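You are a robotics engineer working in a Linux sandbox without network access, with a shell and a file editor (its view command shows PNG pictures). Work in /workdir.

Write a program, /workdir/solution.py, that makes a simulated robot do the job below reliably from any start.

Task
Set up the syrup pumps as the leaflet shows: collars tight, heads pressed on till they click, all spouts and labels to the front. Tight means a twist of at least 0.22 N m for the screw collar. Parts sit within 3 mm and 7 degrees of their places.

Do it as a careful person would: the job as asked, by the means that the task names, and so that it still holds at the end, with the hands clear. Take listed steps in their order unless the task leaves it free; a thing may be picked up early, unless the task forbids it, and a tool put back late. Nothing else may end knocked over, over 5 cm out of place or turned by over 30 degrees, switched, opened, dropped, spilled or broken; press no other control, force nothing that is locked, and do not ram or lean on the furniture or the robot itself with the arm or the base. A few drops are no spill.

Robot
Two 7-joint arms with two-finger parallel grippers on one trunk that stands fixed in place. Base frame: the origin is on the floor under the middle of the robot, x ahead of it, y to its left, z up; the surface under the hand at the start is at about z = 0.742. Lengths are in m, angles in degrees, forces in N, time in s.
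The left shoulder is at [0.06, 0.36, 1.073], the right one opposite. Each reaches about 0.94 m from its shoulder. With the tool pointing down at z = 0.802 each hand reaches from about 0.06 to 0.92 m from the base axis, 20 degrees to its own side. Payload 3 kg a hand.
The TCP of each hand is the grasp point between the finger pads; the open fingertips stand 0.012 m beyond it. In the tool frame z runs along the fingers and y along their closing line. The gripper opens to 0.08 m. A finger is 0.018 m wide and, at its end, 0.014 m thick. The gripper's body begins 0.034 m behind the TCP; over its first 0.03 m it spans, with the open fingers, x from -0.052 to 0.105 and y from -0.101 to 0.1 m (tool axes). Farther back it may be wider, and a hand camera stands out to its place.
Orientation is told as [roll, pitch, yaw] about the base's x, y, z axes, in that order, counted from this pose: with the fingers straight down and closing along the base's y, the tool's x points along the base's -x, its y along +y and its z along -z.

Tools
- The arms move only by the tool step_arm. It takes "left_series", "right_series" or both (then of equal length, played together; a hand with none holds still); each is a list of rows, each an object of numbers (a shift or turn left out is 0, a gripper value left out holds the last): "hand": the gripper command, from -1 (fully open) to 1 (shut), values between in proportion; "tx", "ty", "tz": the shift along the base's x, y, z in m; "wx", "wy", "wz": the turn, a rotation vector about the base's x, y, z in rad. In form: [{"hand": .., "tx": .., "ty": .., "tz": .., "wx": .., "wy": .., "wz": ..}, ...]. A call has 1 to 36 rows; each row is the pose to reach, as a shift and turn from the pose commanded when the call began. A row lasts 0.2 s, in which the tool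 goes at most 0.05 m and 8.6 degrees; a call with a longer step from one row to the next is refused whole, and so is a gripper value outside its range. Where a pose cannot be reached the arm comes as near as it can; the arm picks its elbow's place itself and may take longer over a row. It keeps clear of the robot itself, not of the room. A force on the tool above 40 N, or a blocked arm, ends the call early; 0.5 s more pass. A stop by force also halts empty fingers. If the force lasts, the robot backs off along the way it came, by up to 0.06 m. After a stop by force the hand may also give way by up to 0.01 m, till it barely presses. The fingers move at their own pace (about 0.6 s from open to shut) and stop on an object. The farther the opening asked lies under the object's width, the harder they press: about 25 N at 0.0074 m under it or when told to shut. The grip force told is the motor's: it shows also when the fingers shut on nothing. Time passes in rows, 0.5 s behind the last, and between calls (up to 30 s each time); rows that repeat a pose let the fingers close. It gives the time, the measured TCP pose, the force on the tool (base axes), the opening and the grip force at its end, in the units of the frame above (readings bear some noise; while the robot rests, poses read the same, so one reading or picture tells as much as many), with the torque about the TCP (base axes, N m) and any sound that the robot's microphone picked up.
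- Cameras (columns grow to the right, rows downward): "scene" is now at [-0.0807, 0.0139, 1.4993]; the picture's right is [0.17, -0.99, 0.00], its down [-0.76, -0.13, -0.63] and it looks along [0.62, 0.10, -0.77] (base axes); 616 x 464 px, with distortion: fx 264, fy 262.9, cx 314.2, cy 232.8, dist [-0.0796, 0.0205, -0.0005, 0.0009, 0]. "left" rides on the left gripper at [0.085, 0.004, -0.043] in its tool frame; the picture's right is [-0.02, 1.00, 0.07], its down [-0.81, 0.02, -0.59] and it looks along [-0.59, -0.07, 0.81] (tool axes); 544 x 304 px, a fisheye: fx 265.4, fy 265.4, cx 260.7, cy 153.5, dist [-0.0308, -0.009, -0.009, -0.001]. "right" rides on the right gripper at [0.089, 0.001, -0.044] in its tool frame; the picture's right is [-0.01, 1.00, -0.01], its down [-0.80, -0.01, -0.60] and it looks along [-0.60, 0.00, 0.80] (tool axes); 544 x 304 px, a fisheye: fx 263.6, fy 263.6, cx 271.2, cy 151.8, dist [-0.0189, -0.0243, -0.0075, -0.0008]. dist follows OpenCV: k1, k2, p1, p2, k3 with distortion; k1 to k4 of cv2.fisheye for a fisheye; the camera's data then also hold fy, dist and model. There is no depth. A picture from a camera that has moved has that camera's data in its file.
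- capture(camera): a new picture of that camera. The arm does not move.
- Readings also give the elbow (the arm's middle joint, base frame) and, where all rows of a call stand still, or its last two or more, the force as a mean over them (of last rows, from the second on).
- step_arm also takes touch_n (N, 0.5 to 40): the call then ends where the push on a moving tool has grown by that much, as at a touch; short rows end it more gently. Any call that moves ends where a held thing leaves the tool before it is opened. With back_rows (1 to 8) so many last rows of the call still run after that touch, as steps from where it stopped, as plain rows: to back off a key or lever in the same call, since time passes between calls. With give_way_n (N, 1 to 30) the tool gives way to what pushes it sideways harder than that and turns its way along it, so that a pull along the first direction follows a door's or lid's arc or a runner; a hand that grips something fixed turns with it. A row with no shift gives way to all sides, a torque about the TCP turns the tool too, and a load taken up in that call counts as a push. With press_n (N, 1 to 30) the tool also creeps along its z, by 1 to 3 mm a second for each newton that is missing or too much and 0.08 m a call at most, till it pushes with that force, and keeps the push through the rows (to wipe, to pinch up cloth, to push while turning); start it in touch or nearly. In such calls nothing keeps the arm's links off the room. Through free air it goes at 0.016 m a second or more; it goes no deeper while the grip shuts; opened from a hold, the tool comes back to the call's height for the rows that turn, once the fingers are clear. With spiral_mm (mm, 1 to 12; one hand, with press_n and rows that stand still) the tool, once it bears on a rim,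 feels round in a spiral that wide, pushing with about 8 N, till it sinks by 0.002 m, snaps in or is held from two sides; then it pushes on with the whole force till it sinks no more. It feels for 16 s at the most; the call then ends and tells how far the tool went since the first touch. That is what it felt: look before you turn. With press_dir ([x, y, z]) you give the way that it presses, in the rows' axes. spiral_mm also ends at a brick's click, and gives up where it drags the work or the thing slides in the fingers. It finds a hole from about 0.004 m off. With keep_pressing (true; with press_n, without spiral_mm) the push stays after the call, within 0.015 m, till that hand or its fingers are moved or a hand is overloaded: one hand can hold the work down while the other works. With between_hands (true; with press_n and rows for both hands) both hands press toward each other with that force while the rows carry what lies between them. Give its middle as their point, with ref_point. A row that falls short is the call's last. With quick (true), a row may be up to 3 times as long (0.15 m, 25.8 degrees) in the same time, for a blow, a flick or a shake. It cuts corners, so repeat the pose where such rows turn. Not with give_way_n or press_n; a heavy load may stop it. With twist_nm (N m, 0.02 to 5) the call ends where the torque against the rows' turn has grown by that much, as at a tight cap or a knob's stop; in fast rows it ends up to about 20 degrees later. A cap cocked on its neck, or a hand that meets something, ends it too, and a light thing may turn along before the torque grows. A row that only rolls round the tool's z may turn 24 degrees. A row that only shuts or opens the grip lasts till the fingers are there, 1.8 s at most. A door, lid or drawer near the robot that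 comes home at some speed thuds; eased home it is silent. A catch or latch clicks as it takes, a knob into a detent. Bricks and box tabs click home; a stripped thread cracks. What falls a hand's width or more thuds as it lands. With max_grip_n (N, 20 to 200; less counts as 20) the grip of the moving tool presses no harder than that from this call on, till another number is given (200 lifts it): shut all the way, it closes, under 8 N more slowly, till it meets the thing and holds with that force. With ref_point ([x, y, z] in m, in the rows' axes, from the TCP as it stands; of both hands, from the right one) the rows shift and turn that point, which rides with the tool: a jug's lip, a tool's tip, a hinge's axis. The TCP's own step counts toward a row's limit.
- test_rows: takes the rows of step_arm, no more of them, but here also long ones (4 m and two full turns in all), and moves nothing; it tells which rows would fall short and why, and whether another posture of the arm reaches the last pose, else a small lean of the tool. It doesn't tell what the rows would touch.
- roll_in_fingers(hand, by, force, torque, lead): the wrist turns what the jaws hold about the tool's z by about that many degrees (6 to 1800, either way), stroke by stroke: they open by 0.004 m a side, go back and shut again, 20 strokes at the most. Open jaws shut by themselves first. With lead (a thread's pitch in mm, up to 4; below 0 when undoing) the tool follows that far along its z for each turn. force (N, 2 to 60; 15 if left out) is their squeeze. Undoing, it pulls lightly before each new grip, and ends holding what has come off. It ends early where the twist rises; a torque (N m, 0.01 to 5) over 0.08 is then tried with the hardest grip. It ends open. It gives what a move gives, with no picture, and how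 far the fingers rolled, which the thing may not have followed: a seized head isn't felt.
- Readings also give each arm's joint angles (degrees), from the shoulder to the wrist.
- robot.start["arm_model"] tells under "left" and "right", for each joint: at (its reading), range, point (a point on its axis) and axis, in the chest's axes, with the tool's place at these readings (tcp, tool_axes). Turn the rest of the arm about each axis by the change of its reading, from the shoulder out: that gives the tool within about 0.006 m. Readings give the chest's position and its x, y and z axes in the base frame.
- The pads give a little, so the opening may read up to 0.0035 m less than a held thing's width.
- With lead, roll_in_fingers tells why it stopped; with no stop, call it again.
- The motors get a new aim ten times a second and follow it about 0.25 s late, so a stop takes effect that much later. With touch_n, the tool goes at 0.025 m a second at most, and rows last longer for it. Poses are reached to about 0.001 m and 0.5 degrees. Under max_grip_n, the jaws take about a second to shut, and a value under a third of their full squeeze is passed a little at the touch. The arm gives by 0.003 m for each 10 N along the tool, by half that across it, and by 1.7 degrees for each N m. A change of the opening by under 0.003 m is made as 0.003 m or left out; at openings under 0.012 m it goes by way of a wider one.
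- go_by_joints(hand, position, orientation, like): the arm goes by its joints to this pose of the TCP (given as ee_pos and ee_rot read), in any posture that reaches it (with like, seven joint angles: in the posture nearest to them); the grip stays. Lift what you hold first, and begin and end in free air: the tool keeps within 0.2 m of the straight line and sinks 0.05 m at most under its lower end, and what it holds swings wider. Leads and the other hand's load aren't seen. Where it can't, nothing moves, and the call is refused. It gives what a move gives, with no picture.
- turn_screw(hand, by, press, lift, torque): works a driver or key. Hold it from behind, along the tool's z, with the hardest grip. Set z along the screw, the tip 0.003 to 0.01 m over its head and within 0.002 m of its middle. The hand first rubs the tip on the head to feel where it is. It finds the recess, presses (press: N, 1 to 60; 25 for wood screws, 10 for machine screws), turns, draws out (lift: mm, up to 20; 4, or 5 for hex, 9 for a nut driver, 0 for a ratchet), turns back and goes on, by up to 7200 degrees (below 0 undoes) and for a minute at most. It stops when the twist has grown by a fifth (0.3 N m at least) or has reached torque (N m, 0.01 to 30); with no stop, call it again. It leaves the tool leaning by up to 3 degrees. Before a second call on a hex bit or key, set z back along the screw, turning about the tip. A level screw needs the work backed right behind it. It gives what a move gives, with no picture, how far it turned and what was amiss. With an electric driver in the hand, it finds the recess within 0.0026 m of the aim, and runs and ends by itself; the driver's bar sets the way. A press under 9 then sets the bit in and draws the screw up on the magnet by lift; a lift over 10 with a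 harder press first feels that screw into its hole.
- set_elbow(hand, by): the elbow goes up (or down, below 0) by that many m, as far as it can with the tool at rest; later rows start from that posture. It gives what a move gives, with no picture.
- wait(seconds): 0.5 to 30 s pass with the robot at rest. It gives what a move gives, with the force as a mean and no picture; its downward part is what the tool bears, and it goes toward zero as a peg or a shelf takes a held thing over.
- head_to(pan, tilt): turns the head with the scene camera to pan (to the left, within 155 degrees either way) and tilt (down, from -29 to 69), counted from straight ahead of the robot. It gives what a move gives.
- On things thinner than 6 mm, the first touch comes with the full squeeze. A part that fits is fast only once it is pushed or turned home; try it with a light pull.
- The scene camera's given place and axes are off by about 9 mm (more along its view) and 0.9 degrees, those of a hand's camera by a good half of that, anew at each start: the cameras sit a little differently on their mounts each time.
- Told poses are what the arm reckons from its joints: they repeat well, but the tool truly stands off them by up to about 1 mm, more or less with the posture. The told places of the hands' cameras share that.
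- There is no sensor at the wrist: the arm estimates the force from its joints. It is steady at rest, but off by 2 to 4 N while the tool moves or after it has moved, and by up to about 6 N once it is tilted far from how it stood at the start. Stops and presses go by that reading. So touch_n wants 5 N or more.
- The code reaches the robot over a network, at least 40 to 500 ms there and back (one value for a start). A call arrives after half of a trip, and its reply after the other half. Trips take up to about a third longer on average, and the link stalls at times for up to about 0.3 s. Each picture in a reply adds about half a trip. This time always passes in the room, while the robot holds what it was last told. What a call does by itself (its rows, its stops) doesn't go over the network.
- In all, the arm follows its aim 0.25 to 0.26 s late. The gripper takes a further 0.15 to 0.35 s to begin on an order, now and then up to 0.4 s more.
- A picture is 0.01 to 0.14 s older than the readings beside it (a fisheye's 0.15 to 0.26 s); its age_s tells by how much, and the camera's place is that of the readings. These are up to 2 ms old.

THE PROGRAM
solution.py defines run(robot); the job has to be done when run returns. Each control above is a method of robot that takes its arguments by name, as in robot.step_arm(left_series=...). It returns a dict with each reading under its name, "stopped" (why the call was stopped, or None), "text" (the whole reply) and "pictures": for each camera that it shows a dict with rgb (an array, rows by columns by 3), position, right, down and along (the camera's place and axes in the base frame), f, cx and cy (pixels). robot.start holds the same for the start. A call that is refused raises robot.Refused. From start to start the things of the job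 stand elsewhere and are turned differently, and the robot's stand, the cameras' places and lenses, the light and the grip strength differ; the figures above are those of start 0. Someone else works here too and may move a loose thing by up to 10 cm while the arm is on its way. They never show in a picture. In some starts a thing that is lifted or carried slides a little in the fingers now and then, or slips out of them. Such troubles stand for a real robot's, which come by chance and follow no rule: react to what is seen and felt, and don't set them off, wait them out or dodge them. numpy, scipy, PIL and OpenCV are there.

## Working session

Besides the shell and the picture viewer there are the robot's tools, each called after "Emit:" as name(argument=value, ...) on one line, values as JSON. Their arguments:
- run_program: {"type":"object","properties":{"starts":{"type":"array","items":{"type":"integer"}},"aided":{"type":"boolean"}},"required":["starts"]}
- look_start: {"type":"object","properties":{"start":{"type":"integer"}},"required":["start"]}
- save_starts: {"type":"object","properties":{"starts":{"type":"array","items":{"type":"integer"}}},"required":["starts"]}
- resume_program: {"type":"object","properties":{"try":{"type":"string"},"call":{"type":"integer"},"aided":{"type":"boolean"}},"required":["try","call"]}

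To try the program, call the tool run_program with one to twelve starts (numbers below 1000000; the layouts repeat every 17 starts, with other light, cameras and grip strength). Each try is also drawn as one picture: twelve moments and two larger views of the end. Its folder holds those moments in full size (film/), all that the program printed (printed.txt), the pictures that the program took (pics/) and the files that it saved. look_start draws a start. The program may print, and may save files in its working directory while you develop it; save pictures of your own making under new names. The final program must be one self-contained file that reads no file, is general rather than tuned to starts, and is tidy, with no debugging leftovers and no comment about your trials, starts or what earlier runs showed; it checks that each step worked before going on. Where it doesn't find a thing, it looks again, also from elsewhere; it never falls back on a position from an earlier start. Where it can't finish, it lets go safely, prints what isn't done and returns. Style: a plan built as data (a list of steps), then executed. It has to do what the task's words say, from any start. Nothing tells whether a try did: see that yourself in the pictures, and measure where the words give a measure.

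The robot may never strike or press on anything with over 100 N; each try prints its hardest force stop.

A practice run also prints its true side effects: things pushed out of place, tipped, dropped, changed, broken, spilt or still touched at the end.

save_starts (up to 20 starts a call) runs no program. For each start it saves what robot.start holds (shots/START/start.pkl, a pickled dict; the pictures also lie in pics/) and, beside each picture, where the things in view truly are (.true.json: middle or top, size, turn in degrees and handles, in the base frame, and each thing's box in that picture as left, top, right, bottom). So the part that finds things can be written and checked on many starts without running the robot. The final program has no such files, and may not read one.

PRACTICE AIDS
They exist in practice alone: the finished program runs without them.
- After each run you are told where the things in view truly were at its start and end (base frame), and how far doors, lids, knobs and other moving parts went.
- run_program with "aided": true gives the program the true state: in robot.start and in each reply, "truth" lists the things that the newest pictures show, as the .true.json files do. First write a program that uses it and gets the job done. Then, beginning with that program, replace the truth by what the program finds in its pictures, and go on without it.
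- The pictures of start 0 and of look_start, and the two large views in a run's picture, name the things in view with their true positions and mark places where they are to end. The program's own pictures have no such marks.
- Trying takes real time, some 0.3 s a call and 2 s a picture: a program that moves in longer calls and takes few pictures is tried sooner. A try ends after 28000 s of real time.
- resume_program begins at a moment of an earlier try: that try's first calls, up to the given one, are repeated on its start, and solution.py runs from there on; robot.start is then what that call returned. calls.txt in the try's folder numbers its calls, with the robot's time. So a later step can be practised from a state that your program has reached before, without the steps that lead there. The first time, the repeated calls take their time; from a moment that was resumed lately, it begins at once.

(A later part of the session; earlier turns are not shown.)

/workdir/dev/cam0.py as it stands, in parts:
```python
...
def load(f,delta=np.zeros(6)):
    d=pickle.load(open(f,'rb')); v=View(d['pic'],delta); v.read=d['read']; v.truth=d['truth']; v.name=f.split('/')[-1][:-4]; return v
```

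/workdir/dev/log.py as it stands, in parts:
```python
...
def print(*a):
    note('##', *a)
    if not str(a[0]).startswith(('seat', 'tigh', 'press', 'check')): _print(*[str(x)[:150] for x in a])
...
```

```bash
cd /workdir && cat src/80_plan.py src/60_rig.py
```

```text
# ---------------------------------------------------------------------------------------------- the plan

ATTEMPTS = 14
PUMP = ("bottle", "stem", "collar", "head")


@dataclass(frozen=True)
class Step:
    action: str         # the Job method that does it
    kind: str
    bay: int = 1        # counted from the left
    flavour: str = None

    def __str__(self):
        return f"{self.action} the {self.flavour + ' ' if self.flavour else ''}{self.kind} (bay {self.bay + 1})"

    def builds_on(self, earlier):
        return self.bay == earlier.bay and (self.kind == earlier.kind or {self.kind, earlier.kind} <= set(PUMP))


def make_plan(order):
    """The leaflet's steps, for the flavours in this order from left to right."""
    plan = [Step("seat", "trough")]
    plan += [Step("seat", kind, bay, flavour) for kind in ("plate", "bottle") for bay, flavour in enumerate(order)]
    plan += [Step("seat", "stem", bay) for bay in range(3)]
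    plan += [Step(action, "collar", bay) for bay in range(3) for action in ("seat", "tighten")]
    plan += [Step(action, "head", bay) for action in ("seat", "press") for bay in range(3)]
    plan += [replace(step, action="check") for step in plan if step.action == "seat" and step.kind not in PUMP[1:3]]
    return plan


class Job:
    """Carries out the steps of a plan, each with its check and its retries."""

    def __init__(self, rig):
        self.rig, self.world, self.hands = rig, rig.world, Hands(rig)
        self.chosen = {}

    def prepare(self):
        """Surveys the table and reads the leaflet, from other places if that fails; returns the plan."""
        for aside in ((0, 0, 0), (0.06, 0.08, 0), (-0.06, -0.08, 0), (-0.06, 0.08, 0.03)):
            try:
                self.rig.survey(aside)
                return make_plan(self.rig.read_order())
            except Trouble as trouble:
                print(f"survey: {trouble}")
        raise Impasse("The table could not be surveyed.")

    def part(self, kind, bay, flavour=None):
        """The part that is meant for this bay; of parts that are alike, the one nearest to the robot goes first."""
        if kind == "rack":
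            return self.world.bodies("rack")[0]
        if (kind, bay) not in self.chosen:
            self.rig.take_stock([], [kind])
            free = [body for body in self.world.bodies(kind, but=self.chosen.values()) if body.flavour == flavour]
            if not free:
                raise Impasse(f"no {kind} was found for bay {bay + 1}")
            self.chosen[kind, bay] = min(free, key=lambda body: body.middle[0])
        return self.chosen[kind, bay]

    def goal(self, step):
        """Where the step's part belongs, after a fresh look at its base if that may have moved."""
        base = self.part(SEATS[step.kind].base, step.bay)
        if not base.steady:
            self.rig.locate(base)
        return self.world.seat_pose(step.kind, base, step.bay)

    def seat(self, step):
        """Whether the part is seen in its seat or has clicked there; else it is worked on, and looked at again."""
        part = self.part(step.kind, step.bay, step.flavour)
        goal, views = self.goal(step), self.rig.locate(part)
        if part.kind in PRINTS:
            self.rig.find_print(part, views)
        if self.hands.sits(part, goal):
            return True
        if not part.fast:
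            self.hands.bring(part, goal)
            return part.fast
        if part.kind != "head":
            raise Impasse(f"the {part.kind} is fast, but not in its place")
        self.hands.turn_spout(part, goal)
        self.hands.press(part, goal)
        part.pose, part.steady = goal, False
        return False

    def check(self, step):
        """Sees that later steps have left the part in its seat, or else seats it again."""
        self.part(step.kind, step.bay, step.flavour).steady = False
        return self.seat(step)

    def tighten(self, step):
        bottle, stem, collar = (self.part(kind, step.bay) for kind in ("bottle", "stem", "collar"))
        if not (collar.steady or self.seat(step)):
            return False
        bottle.fast = True
        self.hands.tighten(collar, stem)
        stem.steady = False
        views = self.rig.locate(stem)
        for part in (bottle, collar):
            self.world.remeasure(part, views)
        return True

    def press(self, step):
        head = self.part("head", step.bay)
        if not (head.fast or head.steady or self.seat(step)):
            return False
        self.hands.press(head, self.goal(step))
        return True

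    def recover(self, step):
        """Frees the hands, and trusts no place that the step may have changed."""
        for kind in (step.kind, SEATS[step.kind].base):
            if (kind, step.bay) in self.chosen:
                self.chosen[kind, step.bay].steady = False
        self.free_hands()

    def free_hands(self):
        for arm in self.rig.arms:
            with suppress(Trouble):
                if arm.load is not None:
                    self.hands.put_down(arm)
                else:
                    arm.set_opening(min(arm.opening + 8 * MM, FULL_OPENING))

    def carry_out(self, step):
        """Whether the step got done. It is given up at the second impasse."""
        impasses = 0
        for _ in range(ATTEMPTS):
            try:
                if getattr(self, step.action)(step):
                    return True
            except Trouble as trouble:
                print(f"{step}: {trouble}")
                self.recover(step)
                impasses += isinstance(trouble, Impasse)
                if impasses == 2:
                    break
        return False

    def execute(self, plan):
        """Does the steps in their order and strikes them off the plan.

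        A step that fails is put off, with those that build on it: first till the other parts of its kind are out
        of the way, then till the end."""
        rounds = [list(steps) for _, steps in itertools.groupby(plan, key=lambda step: step.kind)]
        for step in [step for steps in rounds for step in 2 * steps] + plan:
            if step in plan and not any(map(step.builds_on, plan[:plan.index(step)])) and self.carry_out(step):
                plan.remove(step)


def run(robot):
    rig = Rig(robot)
    job = Job(rig)
    undone = ["the whole job"]
    try:
        undone = job.prepare()
        job.execute(undone)
    except Trouble as trouble:
        print(trouble)
    finally:
        job.free_hands()
        with suppress(Trouble):
            rig.park()
        print("Not done: " + "; ".join(map(str, undone)) if undone else "All steps are done.")


# ---------------------------------------------------------------------------------------------- moving and looking

# Views as (how far to the arm's own side the target lies, distance, yaw, lean): of the table, and round the rack.
OVERVIEWS = ((0.08, 0.44, 20, 15), (0.33, 0.42, 0, 5))
RACK_VIEWS = ((0, 0.29, -30, 12), (0, 0.25, 75, 22), (0, 0.31, 155, 18), (0.29, 0.40, 165, 18), (0.29, 0.36, 80, 28))
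LONGEST_HOP = 0.45
TABLE_MIDDLE = (0.57, 0.07, NOMINAL_TABLE)
REBOUND = 0.8 * MM      # how far the tool rests above a surface after it has touched it


class Rig:
    """Both arms: moves them over the things, one at a time, and looks with their cameras."""

    def __init__(self, robot):
        self.link = Link(robot)
        self.world = World()
        self.arms = [Arm(self.link, side) for side in SIDES]
        self.planner = Planner(self.world, self.arms)
        for arm, partner in zip(self.arms, reversed(self.arms)):
            arm.partner = partner

    def park(self, but=None):
        for arm in self.arms:
            if arm is not but and gap_between(arm.pose, arm.home)[0] > 0.02:
                self.travel(arm, arm.home, alone=False)

    def leeway(self, arm, tools, postures=None):
        """How far the arm and its load are above everything else at each of the poses."""
        balls = arm.kinematics.links(arm.kinematics.solve(tools)[0] if postures is None else postures)
        points = [gripper_cloud(tools), *(balls + corner for corner in lathe((0.03, -LINK_RADIUS), sides=4))]
        if arm.load is not None:
            points.append([arm.load.at(tool @ inverse(arm.grip.tool)).to_base(arm.load.shape.cloud[::5])
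                           for tool in tools])
        return self.world.headroom(np.concatenate(points, axis=1), but=[arm.load]).min(1)

    def skyway(self, arm, target):
        """Poses from above the tool to above the target that pass over everything.

        They are as level and as straight as the reach allows; else they slope, or bend toward the shoulder."""
        straight, options = np.array([arm.pose, *arm.route(target, TRAVEL_SPEED)]), []
        for bend, slope in itertools.product((0, 2, 4), (0, 0.01, 0.025, 0.06)):
            way = np.pad(straight, ((bend, bend), (0, 0), (0, 0)), "edge")
            index, inward = np.arange(len(way))[:, None], (arm.shoulder - way[:, :3, 3]) * (1, 1, 0)
            far = rises(np.linalg.norm(inward, axis=1, keepdims=True), 0.4, 0.65)
            way[:, :3, 3] += 0.04 * np.minimum(index, index[::-1]).clip(0, bend) * far * unit(inward)
            needed = way[:, 2, 3] - self.leeway(arm, way)
            way[:, 2, 3] = np.maximum(way[:, 2, 3], (needed - slope * np.abs(index - index.T)).max(1))
            beyond = arm.kinematics.solve(way)[1] <= 0
            if not beyond.any():
                return way
            options.append((beyond.mean() + (beyond * way[:, 2, 3])[[0, -1]].sum() * 100, way))
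        return min(options, key=lambda option: option[0])[1]

    def cross(self, arm, target, alone=True):
        """Goes up, and across to above the target in as few hops as stay above everything."""
        if alone:
            self.park(but=arm)
        way, here = self.skyway(arm, target), 0
        postures, spare = arm.kinematics.solve(way)

        def hop_to(i):
            sweep = np.linspace(arm.joints, postures[i], 24)
            return (spare[i] > 0 and gap_between(arm.pose, way[i])[0] < LONGEST_HOP
                    and self.leeway(arm, arm.kinematics.tools(sweep), sweep).min() > -0.01
                    and arm.hop(way[i], postures[i]))

        arm.move(way[0])
        while here < len(way) - 1:
            here = next(filter(hop_to, range(len(way) - 1, here, -1)), here + 1)
            if not arm.is_at(way[here]):
                arm.move(way[here], TRAVEL_SPEED)

    def descend(self, arm, target):
        """Goes down to the target, slowly once it is among the things."""
        among_things = max(-self.leeway(arm, [target])[0], 0)
        if arm.pose[2, 3] > target[2, 3] + among_things + 0.02:
            arm.move(shift(among_things * Z) @ target, TRAVEL_SPEED / 2)
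        if arm.pose[2, 3] > target[2, 3] + 2 * MM:
            arm.creep(target)

    def travel(self, arm, target, opening=None, alone=True):
        self.cross(arm, target, alone)
        if opening is not None and abs(opening - arm.opening) > 2 * MM:
            arm.set_opening(opening)
        self.descend(arm, target)

    def tour(self, centre, stops):
        """Pictures by both hands from the stops round the centre pose, drawn in where they are out of reach."""
        views = []
        for arm, (aside, distance, yaw, lean) in itertools.product(self.arms, stops):
            target = apply(centre, (0, arm.outward * aside, 0.01))
            tool = arm.viewpoint(target, distance, -arm.outward * yaw, lean)
            tools = [shift(unit((arm.shoulder - target) * (1, 1, 0)) * back) @ tool for back in np.arange(0, 0.3, 0.02)]
            free = self.world.headroom(gripper_cloud(tools)).min(1) > -0.03
            for index in np.flatnonzero(free & (arm.spare(tools) > 8))[:1]:
                self.travel(arm, tools[index], FULL_OPENING)
                views.append(arm.picture())
        return views

    def look(self, points, earlier=(), but=(), facing=None):
        """A close, clear picture of the points from another side than the earlier ones, or from where they face."""
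        middle, others = points.mean(0), self.world.bodies(but=but)
        nearest = max(0.17, 2.3 * np.linalg.norm(points - middle, axis=1).max())
        sample = points[::len(points) // 16 + 1]
        options = []
        for arm in self.arms:
            tools = np.array([[arm.viewpoint(middle, nearest + more, yaw, lean) for more in np.arange(0, 0.25, 0.025)]
                              for yaw in range(0, 360, 20) for lean in (-16, 0, 16)])
            free = self.world.headroom(gripper_cloud(tools)[..., ::4, :]).min(-1) > 0
            free &= self.world.off_the_walls(tools)
            free[free] = arm.spare(tools[free]) > 12
            for tool in (row[usable.argmax()] for row, usable in zip(tools, free) if usable.any()):
                eye = (tool @ arm.camera)[:3, 3]
                seen = np.mean(np.min([body.entry(eye, sample) for body in others], axis=0) > 0.98)
                news = min([rises(angle_between(eye - middle, view.eye - middle), 0, 55) for view in earlier] + [1])
                spread = np.linalg.svd(np.cross(points - middle, unit(eye - middle)), compute_uv=False)[1] / len(points)
                square = np.sqrt(spread) if facing is None else unit(eye - middle) @ facing - 0.3
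                effort = np.dot(gap_between(arm.pose, tool), (1, 0.001)) + 5 * self.planner.troubles_at(tool, 0.07)
                options.append(((seen + 0.02) * news * square / np.linalg.norm(eye - middle) / (1 + effort), arm, tool))
        if not options:
            raise Trouble("no hand gets a view of the place")
        _, arm, tool = max(options, key=lambda option: option[0])
        with self.planner.trying(tool):
            self.travel(arm, tool, FULL_OPENING)
        return arm.picture()

    def looks(self, points, count, but=(), earlier=()):
        """The earlier views and so many more."""
        views = list(earlier)
        for _ in range(count):
            views.append(self.look(points, views, but))
        return views

    def find_rack(self, aside):
        """Finds the rack and the leaflet from high up, then calibrates the cameras on it; returns the pictures."""
        world, views = self.world, self.tour(shift(np.add(TABLE_MIDDLE, aside)), OVERVIEWS)
        world.find_rack(views)
        world.find_leaflet(views)
        rack = world.bodies("rack")[0]
        for arm in self.arms:
            arm.home = arm.parking_place(np.clip(0.5 - abs(rack.middle - arm.shoulder)[1], 0, 0.2))
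        views += self.tour(rack.pose, RACK_VIEWS)
        calibrate(world, views, [rack], (12, 8, 6, 4, 3))
        for arm in self.arms:
            arm.mount.known = True
        calibrate(world, views, [rack], (3, 3, 2, 2))
        if fit(rack.at(rack.pose), views, [], STILL_SLACK, (3, 3)) < RACK_FOUND:
            raise Trouble("the rack is not where it seemed to be")
        return views

    def touch_rack(self):
        """Finds the table's height by touching the floor of the rack's tray with the fingertips."""
        world, rack = self.world, self.world.bodies("rack")[0]
        spots = [rack.at(rack.pose @ shift(np.array([TRAY_X, y, FLOOR]) * MM * rack.scale)).pose for y in (-40, 0, 40)]
        tools = [shift(FINGERTIP * MM * Z) @ spot @ turn(Z, yaw) @ DOWN for spot in spots for yaw in (0, 180)]
        rooms = [clearance(shift(-5 * MM * Z) @ tool, 0, world.cloud(but=[rack])) for tool in tools]
        options = [(min(spare / 30, 1) + 50 * room, arm, tool)
                   for arm in self.arms for spare, room, tool in zip(arm.spare(tools), rooms, tools)]
        _, arm, tool = max(options, key=lambda option: option[0])
        self.travel(arm, shift(15 * MM * Z) @ tool, opening=0)
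        if not arm.feel(shift(-15 * MM * Z) @ tool):
            raise Trouble("the rack's floor was not felt")
        world.resize(1, arm.pose[2, 3] - tool[2, 3] - REBOUND)
        world.table_slack = 0.001 * MM
        arm.move(shift(30 * MM * Z) @ tool)

    def take_stock(self, views, kinds):
        """Finds the things of these kinds that are not known yet, looking from more places while a part is missing."""
        world, rack = self.world, self.world.bodies("rack")[0]
        for aside in (None, -0.1, 0.1):
            if aside:
                views = views + self.tour(rack.pose @ shift(aside * X), RACK_VIEWS[2:] + OVERVIEWS)
            for kind in kinds if views else ():
                world.gather(kind, views)
            if all(len(world.bodies(kind)) == INVENTORY[kind] for kind in kinds if kind in GRIPS):
                break
        for three in map(world.bodies, PRINTS):
            if len(three) == 3 and not three[0].flavour:
                world.tell_flavours(three, views)

    def survey(self, aside):
        """Finds everything on the table, beginning with views that lie this far aside from its middle."""
        world, views = self.world, self.find_rack(aside)
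        for tall in ("bottle", "stand"):
            world.gather(tall, views)
        self.touch_rack()
        calibrate(world, views, world.bodies("rack"), (8, 6, 4, 3, 3, 2, 2, 2))
        world.find_leaflet(views)
        world.known = world.bodies("rack", "leaflet")
        world.find_table(views)
        self.take_stock(views, INVENTORY)

    def read_order(self):
        """The flavours from left to right as the leaflet shows them."""
        world, rack, views = self.world, self.world.bodies("rack")[0], []
        for _ in range(5):
            leaflets = world.bodies("leaflet")
            if leaflets:
                panel = leaflet_panel(leaflets[0], 5, 7).reshape(-1, 3)
                views.append(self.look(panel, views, leaflets, apply(pose(leaflets[0].pose[:3, :3]), (-0.88, 0, 0.48))))
                order = read_leaflet(leaflets[0], views[-1])
                if order:
                    return order
            views.append(self.look(rack.to_base(box((200, 330), (0, 400), (0, 150)) * MM), views, leaflets, -X))
            world.find_leaflet(views)
        raise Trouble("the leaflet can't be read")

    def search_for(self, part, views, radius):
        """Looks for a lost part within the radius of its last place, and then closely where it seems to be."""
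        world = self.world
        if radius < 0.2:
            round_it = lathe((radius, 0.02), (radius / 2, 0.02), sides=8) + (*part.middle[:2], world.table)
            views = views + self.looks(round_it, 5, but=[part])
        else:
            views = self.tour(world.bodies("rack")[0].pose @ shift((0.1 - radius / 4) * X), RACK_VIEWS + OVERVIEWS)
        if world.find_again(part, views, radius):
            world.find_again(part, views + self.looks(world.open_points(part), 3, but=[part]), 0.05 + part.shape.radius)

    def locate(self, part):
        """Measures the part where it was last seen, or else searches in ever wider rounds; returns close views."""
        world, views = self.world, []
        for radius in (0.13, 0.3, 0.8, None):
            if not part.lost:
                views = self.looks(world.open_points(part), 2, but=[part])
                if part.steady and world.confirm(part, views):
                    return views
                views = self.looks(world.open_points(part), 2, but=[part], earlier=views)
                if world.remeasure(part, views):
                    return views
            if radius and not part.fast:
                self.search_for(part, views, radius)
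        raise Impasse(f"the {part.kind} is not to be found")

    def find_print(self, part, views):
        """Turns the model's front to the part's label or lettering, looking at face after face till that is clear."""
        faces, others = faces_of(part), self.world.bodies(but=[part])
        unvisited = [face for face in faces if face.pose[2, 0] < 0.5]
        while True:
            scores = {face: print_score(face, views, others) for face in faces}
            best, second = sorted(faces, key=lambda face: -scores[face])[:2]
            if scores[best] > scores[second] + 0.3 or not unvisited:
                part.pose = best.pose
                return
            face = max(unvisited, key=scores.get)
            unvisited.remove(face)
            views = views + [self.look(print_patches(face)[0].reshape(-1, 3), (), [part], -face.pose[:3, 0])]
```

```bash
cd /workdir && dev/L 034_start58 512 535 200; cat dev/drop.py
```

```text
[515] confirm True 0.49 0.48 0.49 moved 0.4 0.2 err 0.5 -0.1 -0.7 yaw 1 tilt 0/0
[518] INJECT bottle 57 0
[519] ## seat honey bottle (bay 3): bottle was let fall
[521] recovered
[535] search_for moved 0.0 0.0 err 397.1 773.7 -273.0 yaw -133 tilt 0/0
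[535] -> [0.624 0.2 0.846]


# ---- development fault injection: the fingers open once for most parts, part way up or across
_dice = np.random.default_rng(); _dropped = set(); LIMIT[:] = [380, 3200]; ODDS = {'trough': .8, 'plate': .9, 'bottle': .6, 'stem': .7, 'collar': .8, 'head': .9}
TIPPED = {}
_cross = Rig.cross
def _dropping(s, arm, target, alone=True):
    part = arm.load
    if part is not None and id(part) not in _dropped:
        _dropped.add(id(part))
        if _dice.uniform() < ODDS[part.kind]:
            way = s.skyway(arm, target); up = way[0][2, 3] - arm.pose[2, 3]; h = min(_dice.uniform(.04, .17), up)
            arm.move(shift(h * Z) @ arm.pose); share = 0
            if h == up and _dice.uniform() < .5:
                share = _dice.uniform(0, .8); _cross(s, arm, way[int(share * len(way))], alone)
            if part.kind in TIPPED:
                spot = s.world.free_places(part)[0][:3, 3] * (1, 1, 0) + (s.world.table + TIPPED[part.kind][0]) * Z
                tools = [shift(spot) @ turn(Z, y) @ turn(*TIPPED[part.kind][1:]) @ arm.grip.tool for y in range(0, 360, 20)]
                s.travel = lambda a, t: (_cross(s, a, t), s.descend(a, t)); s.travel(arm, tools[np.argmax(arm.spare(tools, s.world.distance_field([part])) + _dice.uniform(0, 25, 18))]); del s.travel
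            note('INJECT', part.kind, round(h * 1e3), round(share, 2))
            arm.load = None; arm.set_opening(min(arm.opening + .012, .08)); part.lost = True
            raise Trouble(f'the {part.kind} was let fall')
    return _cross(s, arm, target, alone)
Rig.cross = _dropping
```

```bash
cd /workdir && dev/C 034_start58 515 524 120; cat tmp/fall.py; cat dev/log.py | head -60
```

```text
515 capt r None [0.614 0.188 0.867] [   0    0 -133] w 0.0691 [0.0, 1.0, -0.2]   taken
516 step r 1195.2 [0.614 0.189 0.814] [   0    0 -133] w 0.0691 [0.0, 0.9, -0.7] 9 (6, [0.0, 0.001, -0.053]) 
517 step r 1197.2 [0.614 0.189 0.814] [   0    0 -133] w 0.0515 [0.1, 0.9, -0.5]  (2, [0.0, 0.0, 0.0]) 
518 step r 1199.1 [0.614 0.189 0.87 ] [   0    0 -133] w 0.0515 [-0.8, 1.5, 0.1]  (6, [0.0, -0.0, 0.056]) 
519 step r 1200.3 [0.614 0.188 0.87 ] [   0    0 -133] w 0.0635 [-0.8, 1.4, 0.2]  (2, [0.0, 0.0, 0.0]) 
520 step l 1201.3 [0.327 0.402 1.143] [0 0 0] w 0.08 [-1.0, 0.5, 1.2]  (2, [0.0, 0.0, 0.0]) 
521 step r 1202.8 [0.614 0.189 0.87 ] [   0    0 -133] w 0.0716 [-0.6, 1.5, 0.0]  (2, [0.0, 0.0, 0.0]) 
522 step r 1205.0 [0.613 0.188 0.934] [   0    0 -133] w 0.0716 [-0.5, 1.7, -1.3]  (7, [0.0, 0.0, 0.063]) 
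523 go_b r 1206.2 [0.654 0.225 0.971] [   0   16 -140] w 0.0716 [0.9, 1.2, -2.2]   
524 step r 1207.6 [0.654 0.226 0.971] [   0   16 -140] w 0.0797 [0.3, 2.4, -1.0]  (2, [0.0, 0.0, 0.0]) 
import pickle,sys,re,glob,numpy as np
kind=sys.argv[1]
for run in sorted(sum([glob.glob(f'runs/{a}*') for a in sys.argv[2:]],[])):
    try: txt=open(run+'/log.txt').read()
    except Exception: continue
    ev=re.findall(r'\[(\d+)\] ## \w+ the (.*?%s) \(bay.*(slipped out|let fall)'%kind,txt)
    if not ev: continue
    d=pickle.load(open(run+'/log.pkl','rb')); table=d['world'][0]
    for c,name,how in ev:
        c=int(c); tr=[(i+1,t) for i,l in enumerate(d['log']) if c-6<i<c+30 for t in l[2].get('truth') or [] if t['name']==name]
        n,k,r=d['log'][c-1]; s=k.get('hand') or ('left' if 'left_series' in k else 'right'); p=np.array(r[s+'_ee_pos'])
        after=[t for i,t in tr if i>c+1]; at=[t for i,t in tr if i==c]
        f=lambda t:'%3.0fmm tilt %3d'%(np.linalg.norm(p[:2]-t['centre'][:2])*1e3,t['tilt'])
        print(run[5:],c,how[:4],n[:4],'tcp %3.0f'%((p[2]-table)*1e3),'| at once',f(at[0]) if at else '-','| then',f(after[-1]) if after else 'GONE')


# ---- development logging
import re, pickle, time, traceback
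np.set_printoptions(suppress=True, precision=4, linewidth=200)
LOG = []; TRUTH = {}; _out = open('log.txt', 'w'); _print = print; SNAPS = []
def note(*a): _print(f'[{len(LOG)}]', *a, file=_out, flush=True)
def print(*a):
    note('##', *a)
    if not str(a[0]).startswith(('seat', 'tigh', 'press', 'check')): _print(*[str(x)[:150] for x in a])
def _err(b):
    c = [t for t in TRUTH.get('t') or [] if t['name'].endswith(b.kind) and (not b.flavour or b.flavour in t['name'])]
    if not c: return ''
    t = min(c, key=lambda t: np.linalg.norm(b.middle - t['centre'])); per = {'trough': 180, 'stem': 1e-9, 'collar': 1e-9}.get(b.kind, 360)
    return 'err %.1f %.1f %.1f yaw %.0f tilt %.0f/%.0f' % (*(b.middle - t['centre']) * 1e3, (heading(-b.pose[:3, 1]) - t['yaw'] + per / 2) % per - per / 2, angle_between(b.pose[:3, 2], Z), t['tilt'])
def _wrap(owner, name, after=None, before=None):
    old = globals()[name] if owner is None else getattr(owner, name)
    def new(*a, **k):
        if before: before(*a, **k)
        r = old(*a, **k)
        if after: after(r, *a, **k)
        return r
    globals().__setitem__(name, new) if owner is None else setattr(owner, name, new)
def _called(r, s, name, **k):
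    d = dict(r)
    if d.get('pictures'): d['pictures'] = {c: {**p, 'rgb': cv2.imencode('.png', np.asarray(p['rgb'], np.uint8))[1]} for c, p in d['pictures'].items()}
    d.pop('arm_model', None); d['text'] = '\n'.join(l for l in d['text'].split('\n') if 'hardest press' not in l and not l.startswith(('left', 'right', 'chest', 'head pan', 't:', 'truth', 'stops so far', 'the hardest', 'hardest')))
    LOG.append((name, k, d))
    if name == 'capture': TRUTH['t'] = r.get('truth')
    h = k.get('hand') or ('left' if 'left_series' in k else 'right')
    if d['text'].strip() and name not in ('capture', 'wait'): note('   ', name, h, np.array(r[h + '_ee_pos']), 'F', r[h + '_wrist_force'], re.sub(r' \(.*asked; the commanded.*got', ' touch', d['text']).replace('\n', ' | ')[:110])
_wrap(Link, 'call', _called)
_wrap(Arm, 'picture', lambda v, a: setattr(v, 'call', len(LOG)))
M = []; _wrap(None, 'fit', lambda r, *a, **k: M.append(round(r, 2)))
def _snap(tag, w, part, views): SNAPS.append((len(LOG), tag, [(b.kind, b.flavour, b.pose, b.scale, b.steady, b.fast, b.lost, b.tint) for b in w.known], w.known.index(part) if part in w.known else None, [v.call for v in views], {k: w.known.index(b) for j in JOBS for k, b in j.chosen.items()}, len(STEPS) - 1))
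def _soft(owner, name, text, views):
    old = getattr(owner, name)
    def new(s, *a, **k):
        part = a[0].load if isinstance(a[0], Arm) else a[0]; p0 = part.pose; _snap(name, getattr(s, 'world', s), part, views(*a)); M.clear(); r = None
        try:
            r = old(s, *a, **k); return r
        finally: note('  ', name, r if r is not None else '', text(part), 'moved %.1f %.1f' % (gap_between(p0, part.pose)[0] * 1e3, gap_between(p0, part.pose)[1]), _err(part))
    setattr(owner, name, new)
_m = lambda p: ' '.join(map(str, M[:3])) + (f' max {max(M)}' if len(M) > 3 else '')
_wrap(None, 'print_score', lambda r, *a: M.append(round(r, 2))); _wrap(None, 'seems_gone', lambda r, b, *a, **k: r and note('   seems gone', b.kind))
_soft(World, 'confirm', _m, lambda b, v: v); _soft(World, 'remeasure', _m, lambda b, v: v); _soft(Hands, 'measure_load', _m, lambda a, *d, **k: [type('V', (), {'call': len(LOG) + 1})]); _soft(Rig, 'find_print', lambda p: ' '.join(map(str, M[-4:])), lambda b, v: v)
_soft(Rig, 'search_for', lambda p: '', lambda b, v, r: v); _wrap(Rig, 'search_for', lambda r, s, p, *a: note('   ->', p.middle.round(3)))
_wrap(Planner, 'legs', lambda r, s, p, *a, **k: note('   legs', [(l.arm.side, round(l.grip.width * 1e3), round(l.grip.cost, 1), 'rough' if l.grip.rough else 'lean', round(angle_between((l.place @ l.grip.tool)[:3, 2], -Z)), l.place[:3, 3].round(3).tolist()) for l in r[0]], r[1], 'from', p.middle.round(3)))
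JOBS = []; STEPS = []; _wrap(Job, '__init__', lambda r, s, rig: JOBS.append(s))
class Budget(BaseException): pass
LIMIT = [450, 2400]; BEGAN = [0]
def _step(s, step): STEPS.append(step); BEGAN[0] = len(LOG); _snap('step', s.world, None, []); note('STEP', step, 't', round(s.rig.link.readings['t']), 'cpu', round(time.process_time()))
_wrap(Job, 'carry_out', before=_step); _wrap(Job, 'recover', lambda r, s, step: (_snap('recovered', s.world, None, []), note('   recovered')))
_carry = Job.carry_out; SPENT = []
def _budgeted(s, step):
    if step in SPENT: return False
    try: return _carry(s, step)
    except Budget: SPENT.append(step); print('BUDGET', step); s.recover(step); return False
Job.carry_out = _budgeted
_wrap(Hands, 'lower', lambda r, s, a, g: note('   lowered', ((a.load.pose - g)[:3, 3] * 1e3).round(1)))
```

```bash
cd /workdir && cat src/50_arm.py
```

```text
# ---------------------------------------------------------------------------------------------- arms

DOWN = pose(np.diag([-1.0, 1.0, -1.0]))
FULL_OPENING = 0.08
ROW_TIME, ROW_TURN, MAX_ROWS = 0.2, 8.0, 36
TRAVEL_SPEED, NEAR_SPEED, TOUCH_SPEED = 0.2, 0.06, 0.015
LEAST_ELBOW_BEND, WRIST_MIDDLE, LINK_RADIUS = 30.0, -45.0, 0.06


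class Kinematics:
    """Forward and inverse kinematics of one arm, for many postures at a time. Joint angles are in rad."""

    def __init__(self, model, chest):
        self.zero = np.radians(model["at"])
        self.low, self.high = np.radians(model["range"]).T
        self.low[3] = max(self.low[3], np.radians(LEAST_ELBOW_BEND))
        self.points = apply(chest, model["point"])
        self.axes = unit(np.array(model["axis"]) @ chest[:3, :3].T)
        self.tool = chest @ pose(Rotation.from_matrix(np.transpose(model["tool_axes"])).as_matrix(), model["tcp"])

    def forward(self, joints):
        """The tool's rotation and position, and each joint's point and axis."""
        rotation, offset = np.tile(np.eye(3), (len(joints), 1, 1)), np.zeros((len(joints), 3))
        points, axes = [], []
        for angle, point, axis in zip((joints - self.zero).T, self.points, self.axes):
            points.append(rotation @ point + offset)
            axes.append(rotation @ axis)
            cross = np.cross(np.eye(3), axis)
            sine, cosine = np.sin(angle)[:, None, None], np.cos(angle)[:, None, None]
            rotation = rotation @ (np.eye(3) + sine * cross + (1 - cosine) * (cross @ cross))
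            offset = points[-1] - rotation @ point
        return (rotation @ self.tool[:3, :3], rotation @ self.tool[:3, 3] + offset,
                np.stack(points, 1), np.stack(axes, 1))

    def solve(self, targets):
        """Elbow-up postures for the poses, and the degrees that each has to spare (below 0: out of reach)."""
        targets = np.asarray(targets)
        wrist = targets[:, :3, 3] - 0.2 * targets[:, :3, 2] - self.points[0]
        joints = np.tile(np.radians([0.0, 15, 0, 115, 0, 50, WRIST_MIDDLE]), (len(targets), 1))
        joints[:, 0] = np.arctan2(wrist[:, 1], np.maximum(wrist[:, 0], 0.1)) * self.axes[0, 2]
        freedom = np.array([1, 1, 0.25, 1, 1, 1])
        for _ in range(30):
            rotation, position, points, axes = self.forward(joints)
            error = np.hstack([targets[:, :3, 3] - position, 0.3 * (targets[:, :3, 2] - rotation[:, :, 2])])
            slopes = np.concatenate([np.cross(axes, position[:, None] - points),
                                     0.3 * np.cross(axes, rotation[:, None, :, 2])], 2)[:, :6] * freedom[:, None]
            step = np.linalg.solve(slopes @ slopes.transpose(0, 2, 1) + 2e-4 * np.eye(6), slopes @ error[..., None])
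            step = step[..., 0] * freedom
            step *= np.minimum(1, 0.4 / np.maximum(np.abs(step).max(1, keepdims=True), 1e-9))
            joints[:, :6] = np.clip(joints[:, :6] + step, self.low[:6], self.high[:6])
        rotation, _, _, axes = self.forward(joints)
        have, want = rotation[:, :, 0], targets[:, :3, 0]
        joints[:, 6] += np.arctan2(np.einsum("ni,ni->n", np.cross(have, want), axes[:, 6]),
                                   np.einsum("ni,ni->n", have, want))
        spare = np.degrees(np.minimum(joints - self.low, self.high - joints).min(1))
        return joints, np.where(np.linalg.norm(error, axis=1) < 1 * MM, spare, -99.0)

    def tools(self, joints):
        return np.array([pose(*both) for both in zip(*self.forward(joints)[:2])])

    def links(self, joints):
        """The middles of balls that cover the wrist and the forearm in each posture."""
        _, _, points, axes = self.forward(joints)
        return np.stack([points[:, 5] + share * (points[:, 3] - points[:, 5]) + aside * axes[:, 5]
                         for share in (0, 0.15, 0.3, 0.5) for aside in (-0.09, -0.05, 0, 0.04)], 1)

    def heading_change(self, first, second):
        """How far the tool turns about the vertical while the joints go straight from one posture to another."""
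        rotations = Rotation.from_matrix(self.forward(np.linspace(first, second, 24))[0])
        return np.degrees((rotations[1:] * rotations[:-1].inv()).as_rotvec()[:, 2].sum())


def glide(start, end, speed, spin=0.0):
    """One pose per row from start to end; of the ways round the vertical, the one nearest to spin is taken."""
    x, y, z, w = Rotation.from_matrix(end[:3, :3] @ start[:3, :3].T).as_quat()
    yaw = np.degrees(2 * np.arctan2(z, w)) if np.hypot(z, w) > 0.05 * np.hypot(x, y) else 0.0
    yaw += 360 * round((spin - yaw) / 360)
    lean = twist_between(start, turn(Z, -yaw) @ end)[3:]
    travel = end[:3, 3] - start[:3, 3]
    count = max(1, int(np.ceil(max(np.linalg.norm(travel) / (speed * ROW_TIME),
                                   np.hypot(yaw, np.degrees(np.linalg.norm(lean))) / ROW_TURN))))
    return [pose(turn(Z, yaw * t)[:3, :3] @ Rotation.from_rotvec(lean * t).as_matrix() @ start[:3, :3],
                 start[:3, 3] + travel * t) for t in np.arange(1, count + 1) / count]


def tip_and_wrist(tools):
    tools = np.asarray(tools)
    return np.stack([tools[..., :3, 3] - back * tools[..., :3, 2] for back in (0, 0.25)])


class Link:
    """The robot's calls, with its latest readings and a count of the clicks that it has heard."""

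    def __init__(self, robot):
        self.robot = robot
        self.readings = dict(robot.start)
        self.clicks = 0

    def call(self, name, **arguments):
        try:
            reply = getattr(self.robot, name)(**arguments)
        except self.robot.Refused as refusal:
            raise Refusal(f"{name} was refused: {refusal}") from refusal
        self.readings.update(reply)
        self.clicks += any(sound in str(reply.get("heard")) for sound in ("snap", "click"))
        return reply


class Arm:
    """One arm with its gripper and camera.

    aim is the pose from which the next rows count; load is the part that it holds, and grip how it holds it."""

    def __init__(self, link, side):
        start = link.readings
        chest = pose(Rotation.from_matrix(np.transpose(start["chest axes"])).as_matrix(), start["chest position"])
        self.link, self.side = link, side
        self.kinematics = Kinematics(start["arm_model"][side], chest)
        self.mount = Mount()
        self.told_camera = inverse(self.pose) @ View(start["pictures"][side], self.mount, self.pose, 0).told
        self.shoulder = self.kinematics.points[0]
        self.outward = np.sign(self.shoulder[1])
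        self.home = self.parking_place(0.0)
        self.aim = self.pose
        self.load = self.grip = self.partner = None

    def parking_place(self, aside):
        """A pose close to the shoulder, this far toward the arm's own side."""
        return shift(self.shoulder + (np.sqrt(0.27 ** 2 - aside ** 2), aside * self.outward, 0.07)) @ DOWN

    def reading(self, name):
        return np.asarray(self.link.readings[f"{self.side}_{name}"], float)

    @property
    def pose(self):
        rotation = Rotation.from_euler("xyz", self.reading("ee_rot"), degrees=True).as_matrix()
        return pose(rotation, self.reading("ee_pos")) @ DOWN

    @property
    def joints(self):
        return np.radians(self.reading("joint angles"))

    @property
    def opening(self):
        return float(self.reading("width"))

    @property
    def camera(self):
        """The camera's pose in the tool frame."""
        return self.told_camera @ self.mount.error

    def spare(self, tools, distance_field=None):
        """The degrees that the joints have to spare at each pose.

        It is below 0 out of reach, at the parked other arm, and where the wrist or the forearm would meet something."""
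        postures, spare = self.kinematics.solve(tools)
        parked = np.array([self.partner.shoulder[:2], self.partner.home[:2, 3]])
        free = np.linalg.norm(tip_and_wrist(tools)[..., None, :2] - parked, axis=-1).min((0, 2)) > 0.28
        if distance_field:
            free &= distance_field(self.kinematics.links(postures)).min(1) > LINK_RADIUS
        return np.where(free, spare, -99.0)

    def viewpoint(self, target, distance, yaw, lean):
        """The tool pose that puts the target in the middle of the picture."""
        tool = turn(Z, yaw) @ turn(Y, lean) @ DOWN
        return shift(target - apply(tool @ self.camera, distance * Z)) @ tool

    def picture(self):
        reply = self.link.call("capture", camera=self.side)
        return View(reply["pictures"][self.side], self.mount, self.pose, self.opening)

    def route(self, target, speed):
        """Rows straight to the target, turning the way that the wrist's range allows."""
        spin = 0.0
        if gap_between(self.pose, target)[1] > 20:
            spin = self.kinematics.heading_change(self.joints, self.kinematics.solve([target])[0][0])
        return glide(self.pose, target, speed, spin)

    def command(self, name, **arguments):
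        """Makes a call that moves this arm. The load goes along, and has to be there afterwards."""
        reply = self.link.call(name, **arguments)
        self.aim = self.pose
        if self.load is not None:
            self.load.pose = self.pose @ inverse(self.grip.tool)
            if "left the tool" in (reply["stopped"] or "") or self.opening < 0.6 * self.grip.width - 2.5 * MM:
                part, self.load = self.load, None
                part.lost = True
                raise Trouble(f"the {part.kind} has slipped out of the fingers")
        return reply

    def follow(self, poses, opening=None, **options):
        """Plays the poses as rows; returns the last reply, which tells whether something stopped them."""
        hand = {} if opening is None else {"hand": float(np.clip(1 - 2 * opening / FULL_OPENING, -1, 1))}
        for first in range(0, len(poses), MAX_ROWS):
            chunk = poses[first:first + MAX_ROWS]
            rows = [dict(zip(("tx", "ty", "tz", "wx", "wy", "wz"), twist_between(self.aim, p).tolist()), **hand)
                    for p in chunk]
            reply = self.command("step_arm", **{f"{self.side}_series": rows}, **options)
            distance, angle = gap_between(self.pose, chunk[-1])
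            if reply["stopped"] or distance > 0.01:
                break
            if distance < 2 * MM and angle < 1.5 and "press_n" not in options:
                self.aim = nudged(chunk[-1], 0.35 * twist_between(chunk[-1], self.pose))
        return reply

    def is_at(self, target):
        distance, angle = gap_between(self.pose, target)
        return distance < 6 * MM and angle < 4

    def check_arrival(self, target, reply):
        if not self.is_at(target):
            raise Trouble(f"the {self.side} arm did not arrive: {reply['stopped'] or 'it fell short'}")

    def move(self, target, speed=NEAR_SPEED, **options):
        """Moves straight to the target. After a press the rows count from too deep, so a second go may be needed."""
        for least_distance, least_angle in ((0.2 * MM, 0.3), (3 * MM, 3), (6 * MM, 4)):
            distance, angle = gap_between(self.pose, target)
            if distance < least_distance and angle < least_angle:
                return
            reply = self.follow([*self.route(target, speed), target], **options)
            if reply["stopped"]:
                break
        self.check_arrival(target, reply)

    def hop(self, target, posture):
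        """Goes to the target by the joints, which keeps the elbow in its place; returns whether there was a way."""
        try:
            reply = self.command("go_by_joints", hand=self.side, position=target[:3, 3].tolist(),
                                 orientation=roll_pitch_yaw(target @ DOWN).tolist(), like=np.degrees(posture).tolist())
        except Refusal:
            return False
        self.check_arrival(target, reply)
        return True

    def creep(self, target):
        """Moves among the things, and stops at an unforeseen touch."""
        self.move(target, touch_n=9)

    def feel(self, target, force=5.5):
        """Moves toward the target till the tool or its load touches something; returns whether it did."""
        return bool(self.follow(self.route(target, TOUCH_SPEED), touch_n=force)["stopped"])

    def spiral(self):
        """Feels round for a way down."""
        self.follow([self.aim] * 3, press_n=8, press_dir=[0, 0, -1], spiral_mm=4)

    def press_down(self, force):
        """Presses down, then takes back most of the way by which the arm has given."""
        if not self.follow([self.aim] * 10, press_n=force, press_dir=[0, 0, -1])["stopped"]:
            self.follow([shift(0.42 * MM * force * Z) @ self.aim] * 2)

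    def set_opening(self, opening):
        self.follow([self.aim] * 2, opening)

    def roll(self, steps, angle):
        """Rolls the tool on in small steps; returns the torque about the vertical at rest after each."""
        start, torques = self.aim, []
        for step in range(steps):
            replies = [self.follow([start @ turn(Z, angle * (step + third / 3)) for third in (1, 2, 3)])]
            replies += [self.link.call("wait", seconds=0.5) for _ in range(2)]
            torques.append(np.mean([reply[f"{self.side}_ft_torque"][2] for reply in replies]))
        return torques
```

```bash
cd /workdir && python3 - <<'E'
import pickle,numpy as np
for run,a,b,name in (('034_start58',516,530,'honey bottle'),('025_start11',411,424,'bottle')):
    d=pickle.load(open(f'runs/{run}/log.pkl','rb'))
    for i in range(a,b):
        n,k,r=d['log'][i-1]
        print(i,n,round(r['t'],1) if 't' in r else '',[(t['name'][:5],np.round(t['centre'],3).tolist(),round(t['tilt'])) for t in r.get('truth') or [] if name in t['name']])
E
```

```text
516 step_arm 1195.2 [('honey', [0.623, 0.2, 0.79], 0)]
517 step_arm 1197.2 [('honey', [0.624, 0.199, 0.79], 0)]
518 step_arm 1199.1 [('honey', [0.624, 0.199, 0.846], 0)]
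519 step_arm 1200.3 [('honey', [0.62, 0.203, 0.846], 1)]
520 step_arm 1201.3 [('honey', [0.62, 0.203, 0.846], 1)]
521 step_arm 1202.8 [('honey', [0.617, 0.206, 0.846], 1)]
522 step_arm 1205.0 [('honey', [0.616, 0.206, 0.91], 1)]
523 go_by_joints 1206.2 [('honey', [0.664, 0.246, 0.952], 16)]
524 step_arm 1207.6 [('honey', [0.662, 0.249, 0.952], 16)]
525 capture  [('honey', [0.662, 0.249, 0.952], 16)]
526 go_by_joints 1213.7 [('honey', [0.523, 0.148, 0.927], 0)]
527 capture  [('honey', [0.523, 0.148, 0.927], 0)]
528 go_by_joints 1217.5 [('honey', [0.666, 0.049, 0.89], 16)]
529 capture  [('honey', [0.665, 0.049, 0.89], 16)]
411 step_arm 984.4 [('maple', [0.484, 0.347, 0.798], 0), ('berry', [0.556, 0.525, 0.798], 0), ('honey', [0.514, 0.25, 0.798], 0)]
412 step_arm 986.3 [('maple', [0.483, 0.346, 0.798], 0), ('berry', [0.556, 0.525, 0.798], 0), ('honey', [0.514, 0.25, 0.798], 0)]
413 step_arm 988.1 [('maple', [0.484, 0.347, 0.839], 0), ('berry', [0.556, 0.525, 0.798], 0), ('honey', [0.514, 0.25, 0.798], 0)]
414 step_arm 989.5 [('maple', [0.483, 0.346, 0.798], 0), ('berry', [0.556, 0.525, 0.798], 0), ('honey', [0.514, 0.25, 0.798], 0)]
415 step_arm 990.7 [('maple', [0.483, 0.346, 0.798], 0), ('berry', [0.556, 0.525, 0.798], 0), ('honey', [0.514, 0.25, 0.798], 0)]
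416 step_arm 991.7 [('maple', [0.483, 0.346, 0.798], 0), ('berry', [0.556, 0.525, 0.798], 0), ('honey', [0.514, 0.25, 0.798], 0)]
417 step_arm 994.1 [('maple', [0.483, 0.346, 0.798], 0), ('berry', [0.556, 0.525, 0.798], 0), ('honey', [0.514, 0.25, 0.798], 0)]
418 go_by_joints 995.4 [('maple', [0.483, 0.346, 0.798], 0), ('berry', [0.556, 0.525, 0.798], 0), ('honey', [0.514, 0.25, 0.798], 0)]
419 step_arm 996.6 [('maple', [0.483, 0.346, 0.798], 0), ('berry', [0.556, 0.525, 0.798], 0), ('honey', [0.514, 0.25, 0.798], 0)]
420 capture  [('maple', [0.483, 0.346, 0.798], 0), ('berry', [0.556, 0.525, 0.798], 0), ('honey', [0.514, 0.25, 0.798], 0)]
421 go_by_joints 1001.4 [('maple', [0.483, 0.346, 0.798], 0), ('berry', [0.556, 0.525, 0.798], 0), ('honey', [0.514, 0.25, 0.798], 0)]
422 capture  [('maple', [0.483, 0.346, 0.798], 0), ('berry', [0.556, 0.525, 0.798], 0), ('honey', [0.514, 0.25, 0.798], 0)]
423 go_by_joints 1009.0 [('maple', [0.483, 0.346, 0.798], 0), ('berry', [0.556, 0.525, 0.798], 0), ('honey', [0.514, 0.25, 0.798], 0)]
```

```bash
cd /workdir; dev/L 034_start57 321 704 170 | grep -v "step_arm" | head -90
```

```text
[321] confirm True 0.44 0.47 0.63 moved 0.2 0.0 err 0.0 -0.5 0.0 yaw 0 tilt 0/0
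[321] find_print 0.94 0.14 0.3 0.3 moved 0.0 0.0 err 0.0 -0.5 0.0 yaw 0 tilt 0/0
[321] STEP seat honey plate (bay 3) t 814 cpu 136
[330] confirm False 0.16 moved 0.0 0.0 err 2.8 26.9 0.4 yaw -176 tilt 0/0
[335] remeasure False 0.12 0.15 moved 0.0 0.0 err 2.8 26.9 0.4 yaw -176 tilt 0/0
[357] search_for moved 27.7 3.8 err 0.7 -0.7 0.4 yaw -179 tilt 0/0
[357] -> [ 0.438 -0.35 0.762]
[366] remeasure True 0.38 0.68 moved 1.2 1.8 err 1.9 -0.4 0.4 yaw 179 tilt 0/0
[366] find_print 0.5 0.96 0.3 0.3 moved 0.0 180.0 err 1.9 -0.4 0.4 yaw -1 tilt 0/0
[366] legs [('right', 47, 0, 'lean', 0, [0.524, -0.059, 0.746])] True from [ 0.439 -0.349 0.762]
[370] confirm True 0.66 0.78 0.79 moved 0.6 0.2 err 1.3 -0.2 0.4 yaw -1 tilt 0/0
[373] INJECT plate 45 0
[374] ## seat honey plate (bay 3): plate was let fall
[376] recovered
[394] search_for moved 50.6 1.9 err 1.3 -0.4 -5.1 yaw 0 tilt 1/0
[394] -> [ 0.438 -0.342 0.757]
[402] remeasure True 0.62 0.64 moved 0.2 0.6 err 1.3 -0.5 -5.1 yaw -0 tilt 1/0
[416] find_print 0.54 0.28 0.3 0.3 moved 0.0 0.0 err 1.3 -0.5 -5.1 yaw -0 tilt 1/0
[416] legs [('right', 5, 2, 'lean', 0, [0.524, -0.059, 0.746])] True from [ 0.438 -0.343 0.757]
[420] confirm False 0.32 0.49 0.56 moved 0.0 0.0 err 1.3 -0.5 -5.1 yaw -0 tilt 1/0
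[420] ## seat honey plate (bay 3): plate is no longer where it was
[422] recovered
[434] remeasure True 0.56 0.67 moved 0.3 0.1 err 1.0 -0.5 -5.1 yaw -0 tilt 1/0
[442] find_print 0.78 0.27 0.3 0.3 moved 0.0 0.0 err 1.0 -0.5 -5.1 yaw -0 tilt 1/0
[442] legs [('right', 5, 2, 'lean', 0, [0.524, -0.059, 0.746])] True from [ 0.438 -0.342 0.757]
[448] confirm True 0.39 0.46 0.57 moved 0.6 0.0 err 0.4 -0.5 -5.1 yaw -0 tilt 1/0
[453] measure_load 0.46 0.6 0.57 max 0.6 moved 0.3 0.0 err 0.8 0.8 -5.5 yaw 0 tilt 0/1
[456] lowered [ 0.2 -0.4 6.6]
[464] confirm False 0.22 moved 0.0 0.0 err -0.1 0.8 -6.0 yaw 0 tilt 0/15
[468] remeasure True 0.25 0.62 moved 6.7 14.8 err 0.8 -0.3 -2.3 yaw -0 tilt 15/15
[468] find_print 0.96 0.17 0.3 0.3 moved 0.0 0.0 err 0.8 -0.3 -2.3 yaw -0 tilt 15/15
[468] legs [('right', 47, np.float64(0.0), 'rough', 2, [0.67, -0.07, 0.741])] False from [ 0.525 -0.06 0.767]
[473] confirm True 0.74 0.74 0.74 moved 0.2 0.0 err 0.6 -0.3 -2.3 yaw -0 tilt 15/15
[477] ## seat honey plate (bay 3): plate has slipped out of fingers
[479] recovered
[497] search_for moved 86.2 103.2 err 0.2 -0.2 0.2 yaw -79 tilt 89/90
[497] -> [ 0.525 -0.053 0.77 ]
[505] remeasure True 0.58 0.57 moved 0.6 0.9 err -0.1 -0.5 0.2 yaw -78 tilt 89/90
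[513] find_print 0.5 0.5 0.5 0.5 moved 0.0 0.0 err -0.1 -0.5 0.2 yaw -78 tilt 89/90
[513] legs [('left', 35, np.float64(0.0), 'rough', 2, [0.453, -0.143, 0.764])] False from [ 0.525 -0.053 0.77 ]
[521] confirm True 0.5 0.42 0.5 moved 0.4 0.0 err -0.1 -0.2 0.2 yaw -78 tilt 89/90
[527] measure_load 0.78 0.86 0.71 max 0.86 moved 1.2 0.3 err -0.8 0.2 0.6 yaw 146 tilt 90/89
[541] remeasure True 0.73 0.73 moved 0.9 0.3 err -0.0 -0.1 0.4 yaw -55 tilt 90/90
[541] find_print 0.09 0.07 0.44 0.07 moved 34.3 180.0 err -0.0 -0.1 0.4 yaw 125 tilt 90/90
[541] legs [('left', 5, 2, 'lean', 0, [0.447, -0.177, 0.764])] False from [ 0.451 -0.16 0.764]
[545] confirm True 0.45 0.49 0.52 moved 0.5 0.1 err 0.3 -0.4 0.4 yaw 98 tilt 90/90
[550] measure_load 0.55 0.57 0.55 max 0.57 moved 0.4 0.0 err -0.1 -0.3 0.0 yaw -53 tilt 90/90
[564] remeasure True 0.7 0.71 moved 4.2 0.2 err -0.2 0.1 0.4 yaw 175 tilt 90/90
[564] find_print 0.58 0.09 0.09 0.09 moved 0.0 0.0 err -0.2 0.1 0.4 yaw 175 tilt 90/90
[564] legs [('left', 5, 2, 'lean', 0, [0.447, -0.177, 0.764])] False from [ 0.451 -0.156 0.764]
[568] confirm True 0.51 0.55 0.56 moved 0.3 0.2 err -0.3 -0.2 0.4 yaw 170 tilt 90/90
[573] measure_load 0.53 0.53 0.54 max 0.59 moved 0.2 0.0 err 0.2 -0.8 -0.0 yaw -12 tilt 90/90
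[587] remeasure True 0.73 0.74 moved 0.2 0.1 err 0.0 0.2 0.4 yaw 166 tilt 90/90
[589] find_print 0.68 0.13 0.04 0.09 moved 0.0 0.0 err 0.0 0.2 0.4 yaw 166 tilt 90/90
[589] legs [('left', 5, 2, 'lean', 0, [0.447, -0.177, 0.764])] False from [ 0.45 -0.16 0.764]
[593] confirm True 0.48 0.49 0.49 moved 0.3 0.0 err -0.0 -0.1 0.4 yaw 169 tilt 90/90
[598] measure_load 0.62 0.63 0.64 max 0.68 moved 0.5 0.0 err 0.6 -0.1 0.4 yaw -67 tilt 90/90
[612] remeasure True 0.67 0.69 moved 0.9 0.1 err -0.3 -0.2 0.4 yaw 6 tilt 90/90
[614] find_print 0.65 0.09 0.04 0.09 moved 0.0 0.0 err -0.3 -0.2 0.4 yaw 6 tilt 90/90
[614] legs [('left', 5, 2, 'lean', 0, [0.447, -0.177, 0.764])] False from [ 0.45 -0.159 0.764]
[618] confirm True 0.57 0.59 0.59 moved 0.3 0.2 err -0.4 -0.4 0.4 yaw 9 tilt 90/90
[623] measure_load 0.63 0.66 0.61 max 0.68 moved 0.4 0.0 err 0.0 -0.4 0.5 yaw 12 tilt 90/90
[637] remeasure True 0.71 0.73 moved 0.8 0.0 err 0.3 -0.2 0.4 yaw -133 tilt 90/90
[639] find_print 0.7 0.09 0.04 0.09 moved 0.0 0.0 err 0.3 -0.2 0.4 yaw -133 tilt 90/90
[639] legs [('left', 5, 2, 'lean', 0, [0.447, -0.177, 0.764])] False from [ 0.45 -0.159 0.764]
[643] confirm True 0.52 0.53 0.54 moved 0.4 0.1 err 0.3 -0.6 0.4 yaw -132 tilt 90/90
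[648] measure_load 0.38 0.42 0.48 max 0.48 moved 0.1 0.0 err -1.0 -4.6 24.5 yaw -150 tilt 90/56
[662] remeasure False 0.05 0.08 moved 0.0 0.0 err -5.0 -32.0 0.4 yaw -112 tilt 90/90
[678] search_for moved 32.3 0.6 err -0.3 -0.1 0.0 yaw 88 tilt 90/90
[678] -> [ 0.455 -0.128 0.764]
[691] remeasure True 0.69 0.71 moved 0.2 0.3 err -0.4 -0.3 0.0 yaw 89 tilt 90/90
[691] find_print 0.61 0.05 0.07 0.1 moved 0.0 0.0 err -0.4 -0.3 0.0 yaw 89 tilt 90/90
[691] legs [('left', 5, 2, 'lean', 0, [0.447, -0.177, 0.764])] False from [ 0.455 -0.128 0.764]
[695] confirm True 0.55 0.57 0.57 moved 0.3 0.1 err -0.5 -0.6 0.0 yaw 89 tilt 90/90
[700] measure_load 0.62 0.63 0.58 max 0.63 moved 0.5 0.0 err 0.2 -0.3 -0.6 yaw 3 tilt 90/90
[702] ## BUDGET seat honey plate (bay 3)
[704] recovered
[704] STEP seat maple bottle (bay 1) t 1817 cpu 300
```

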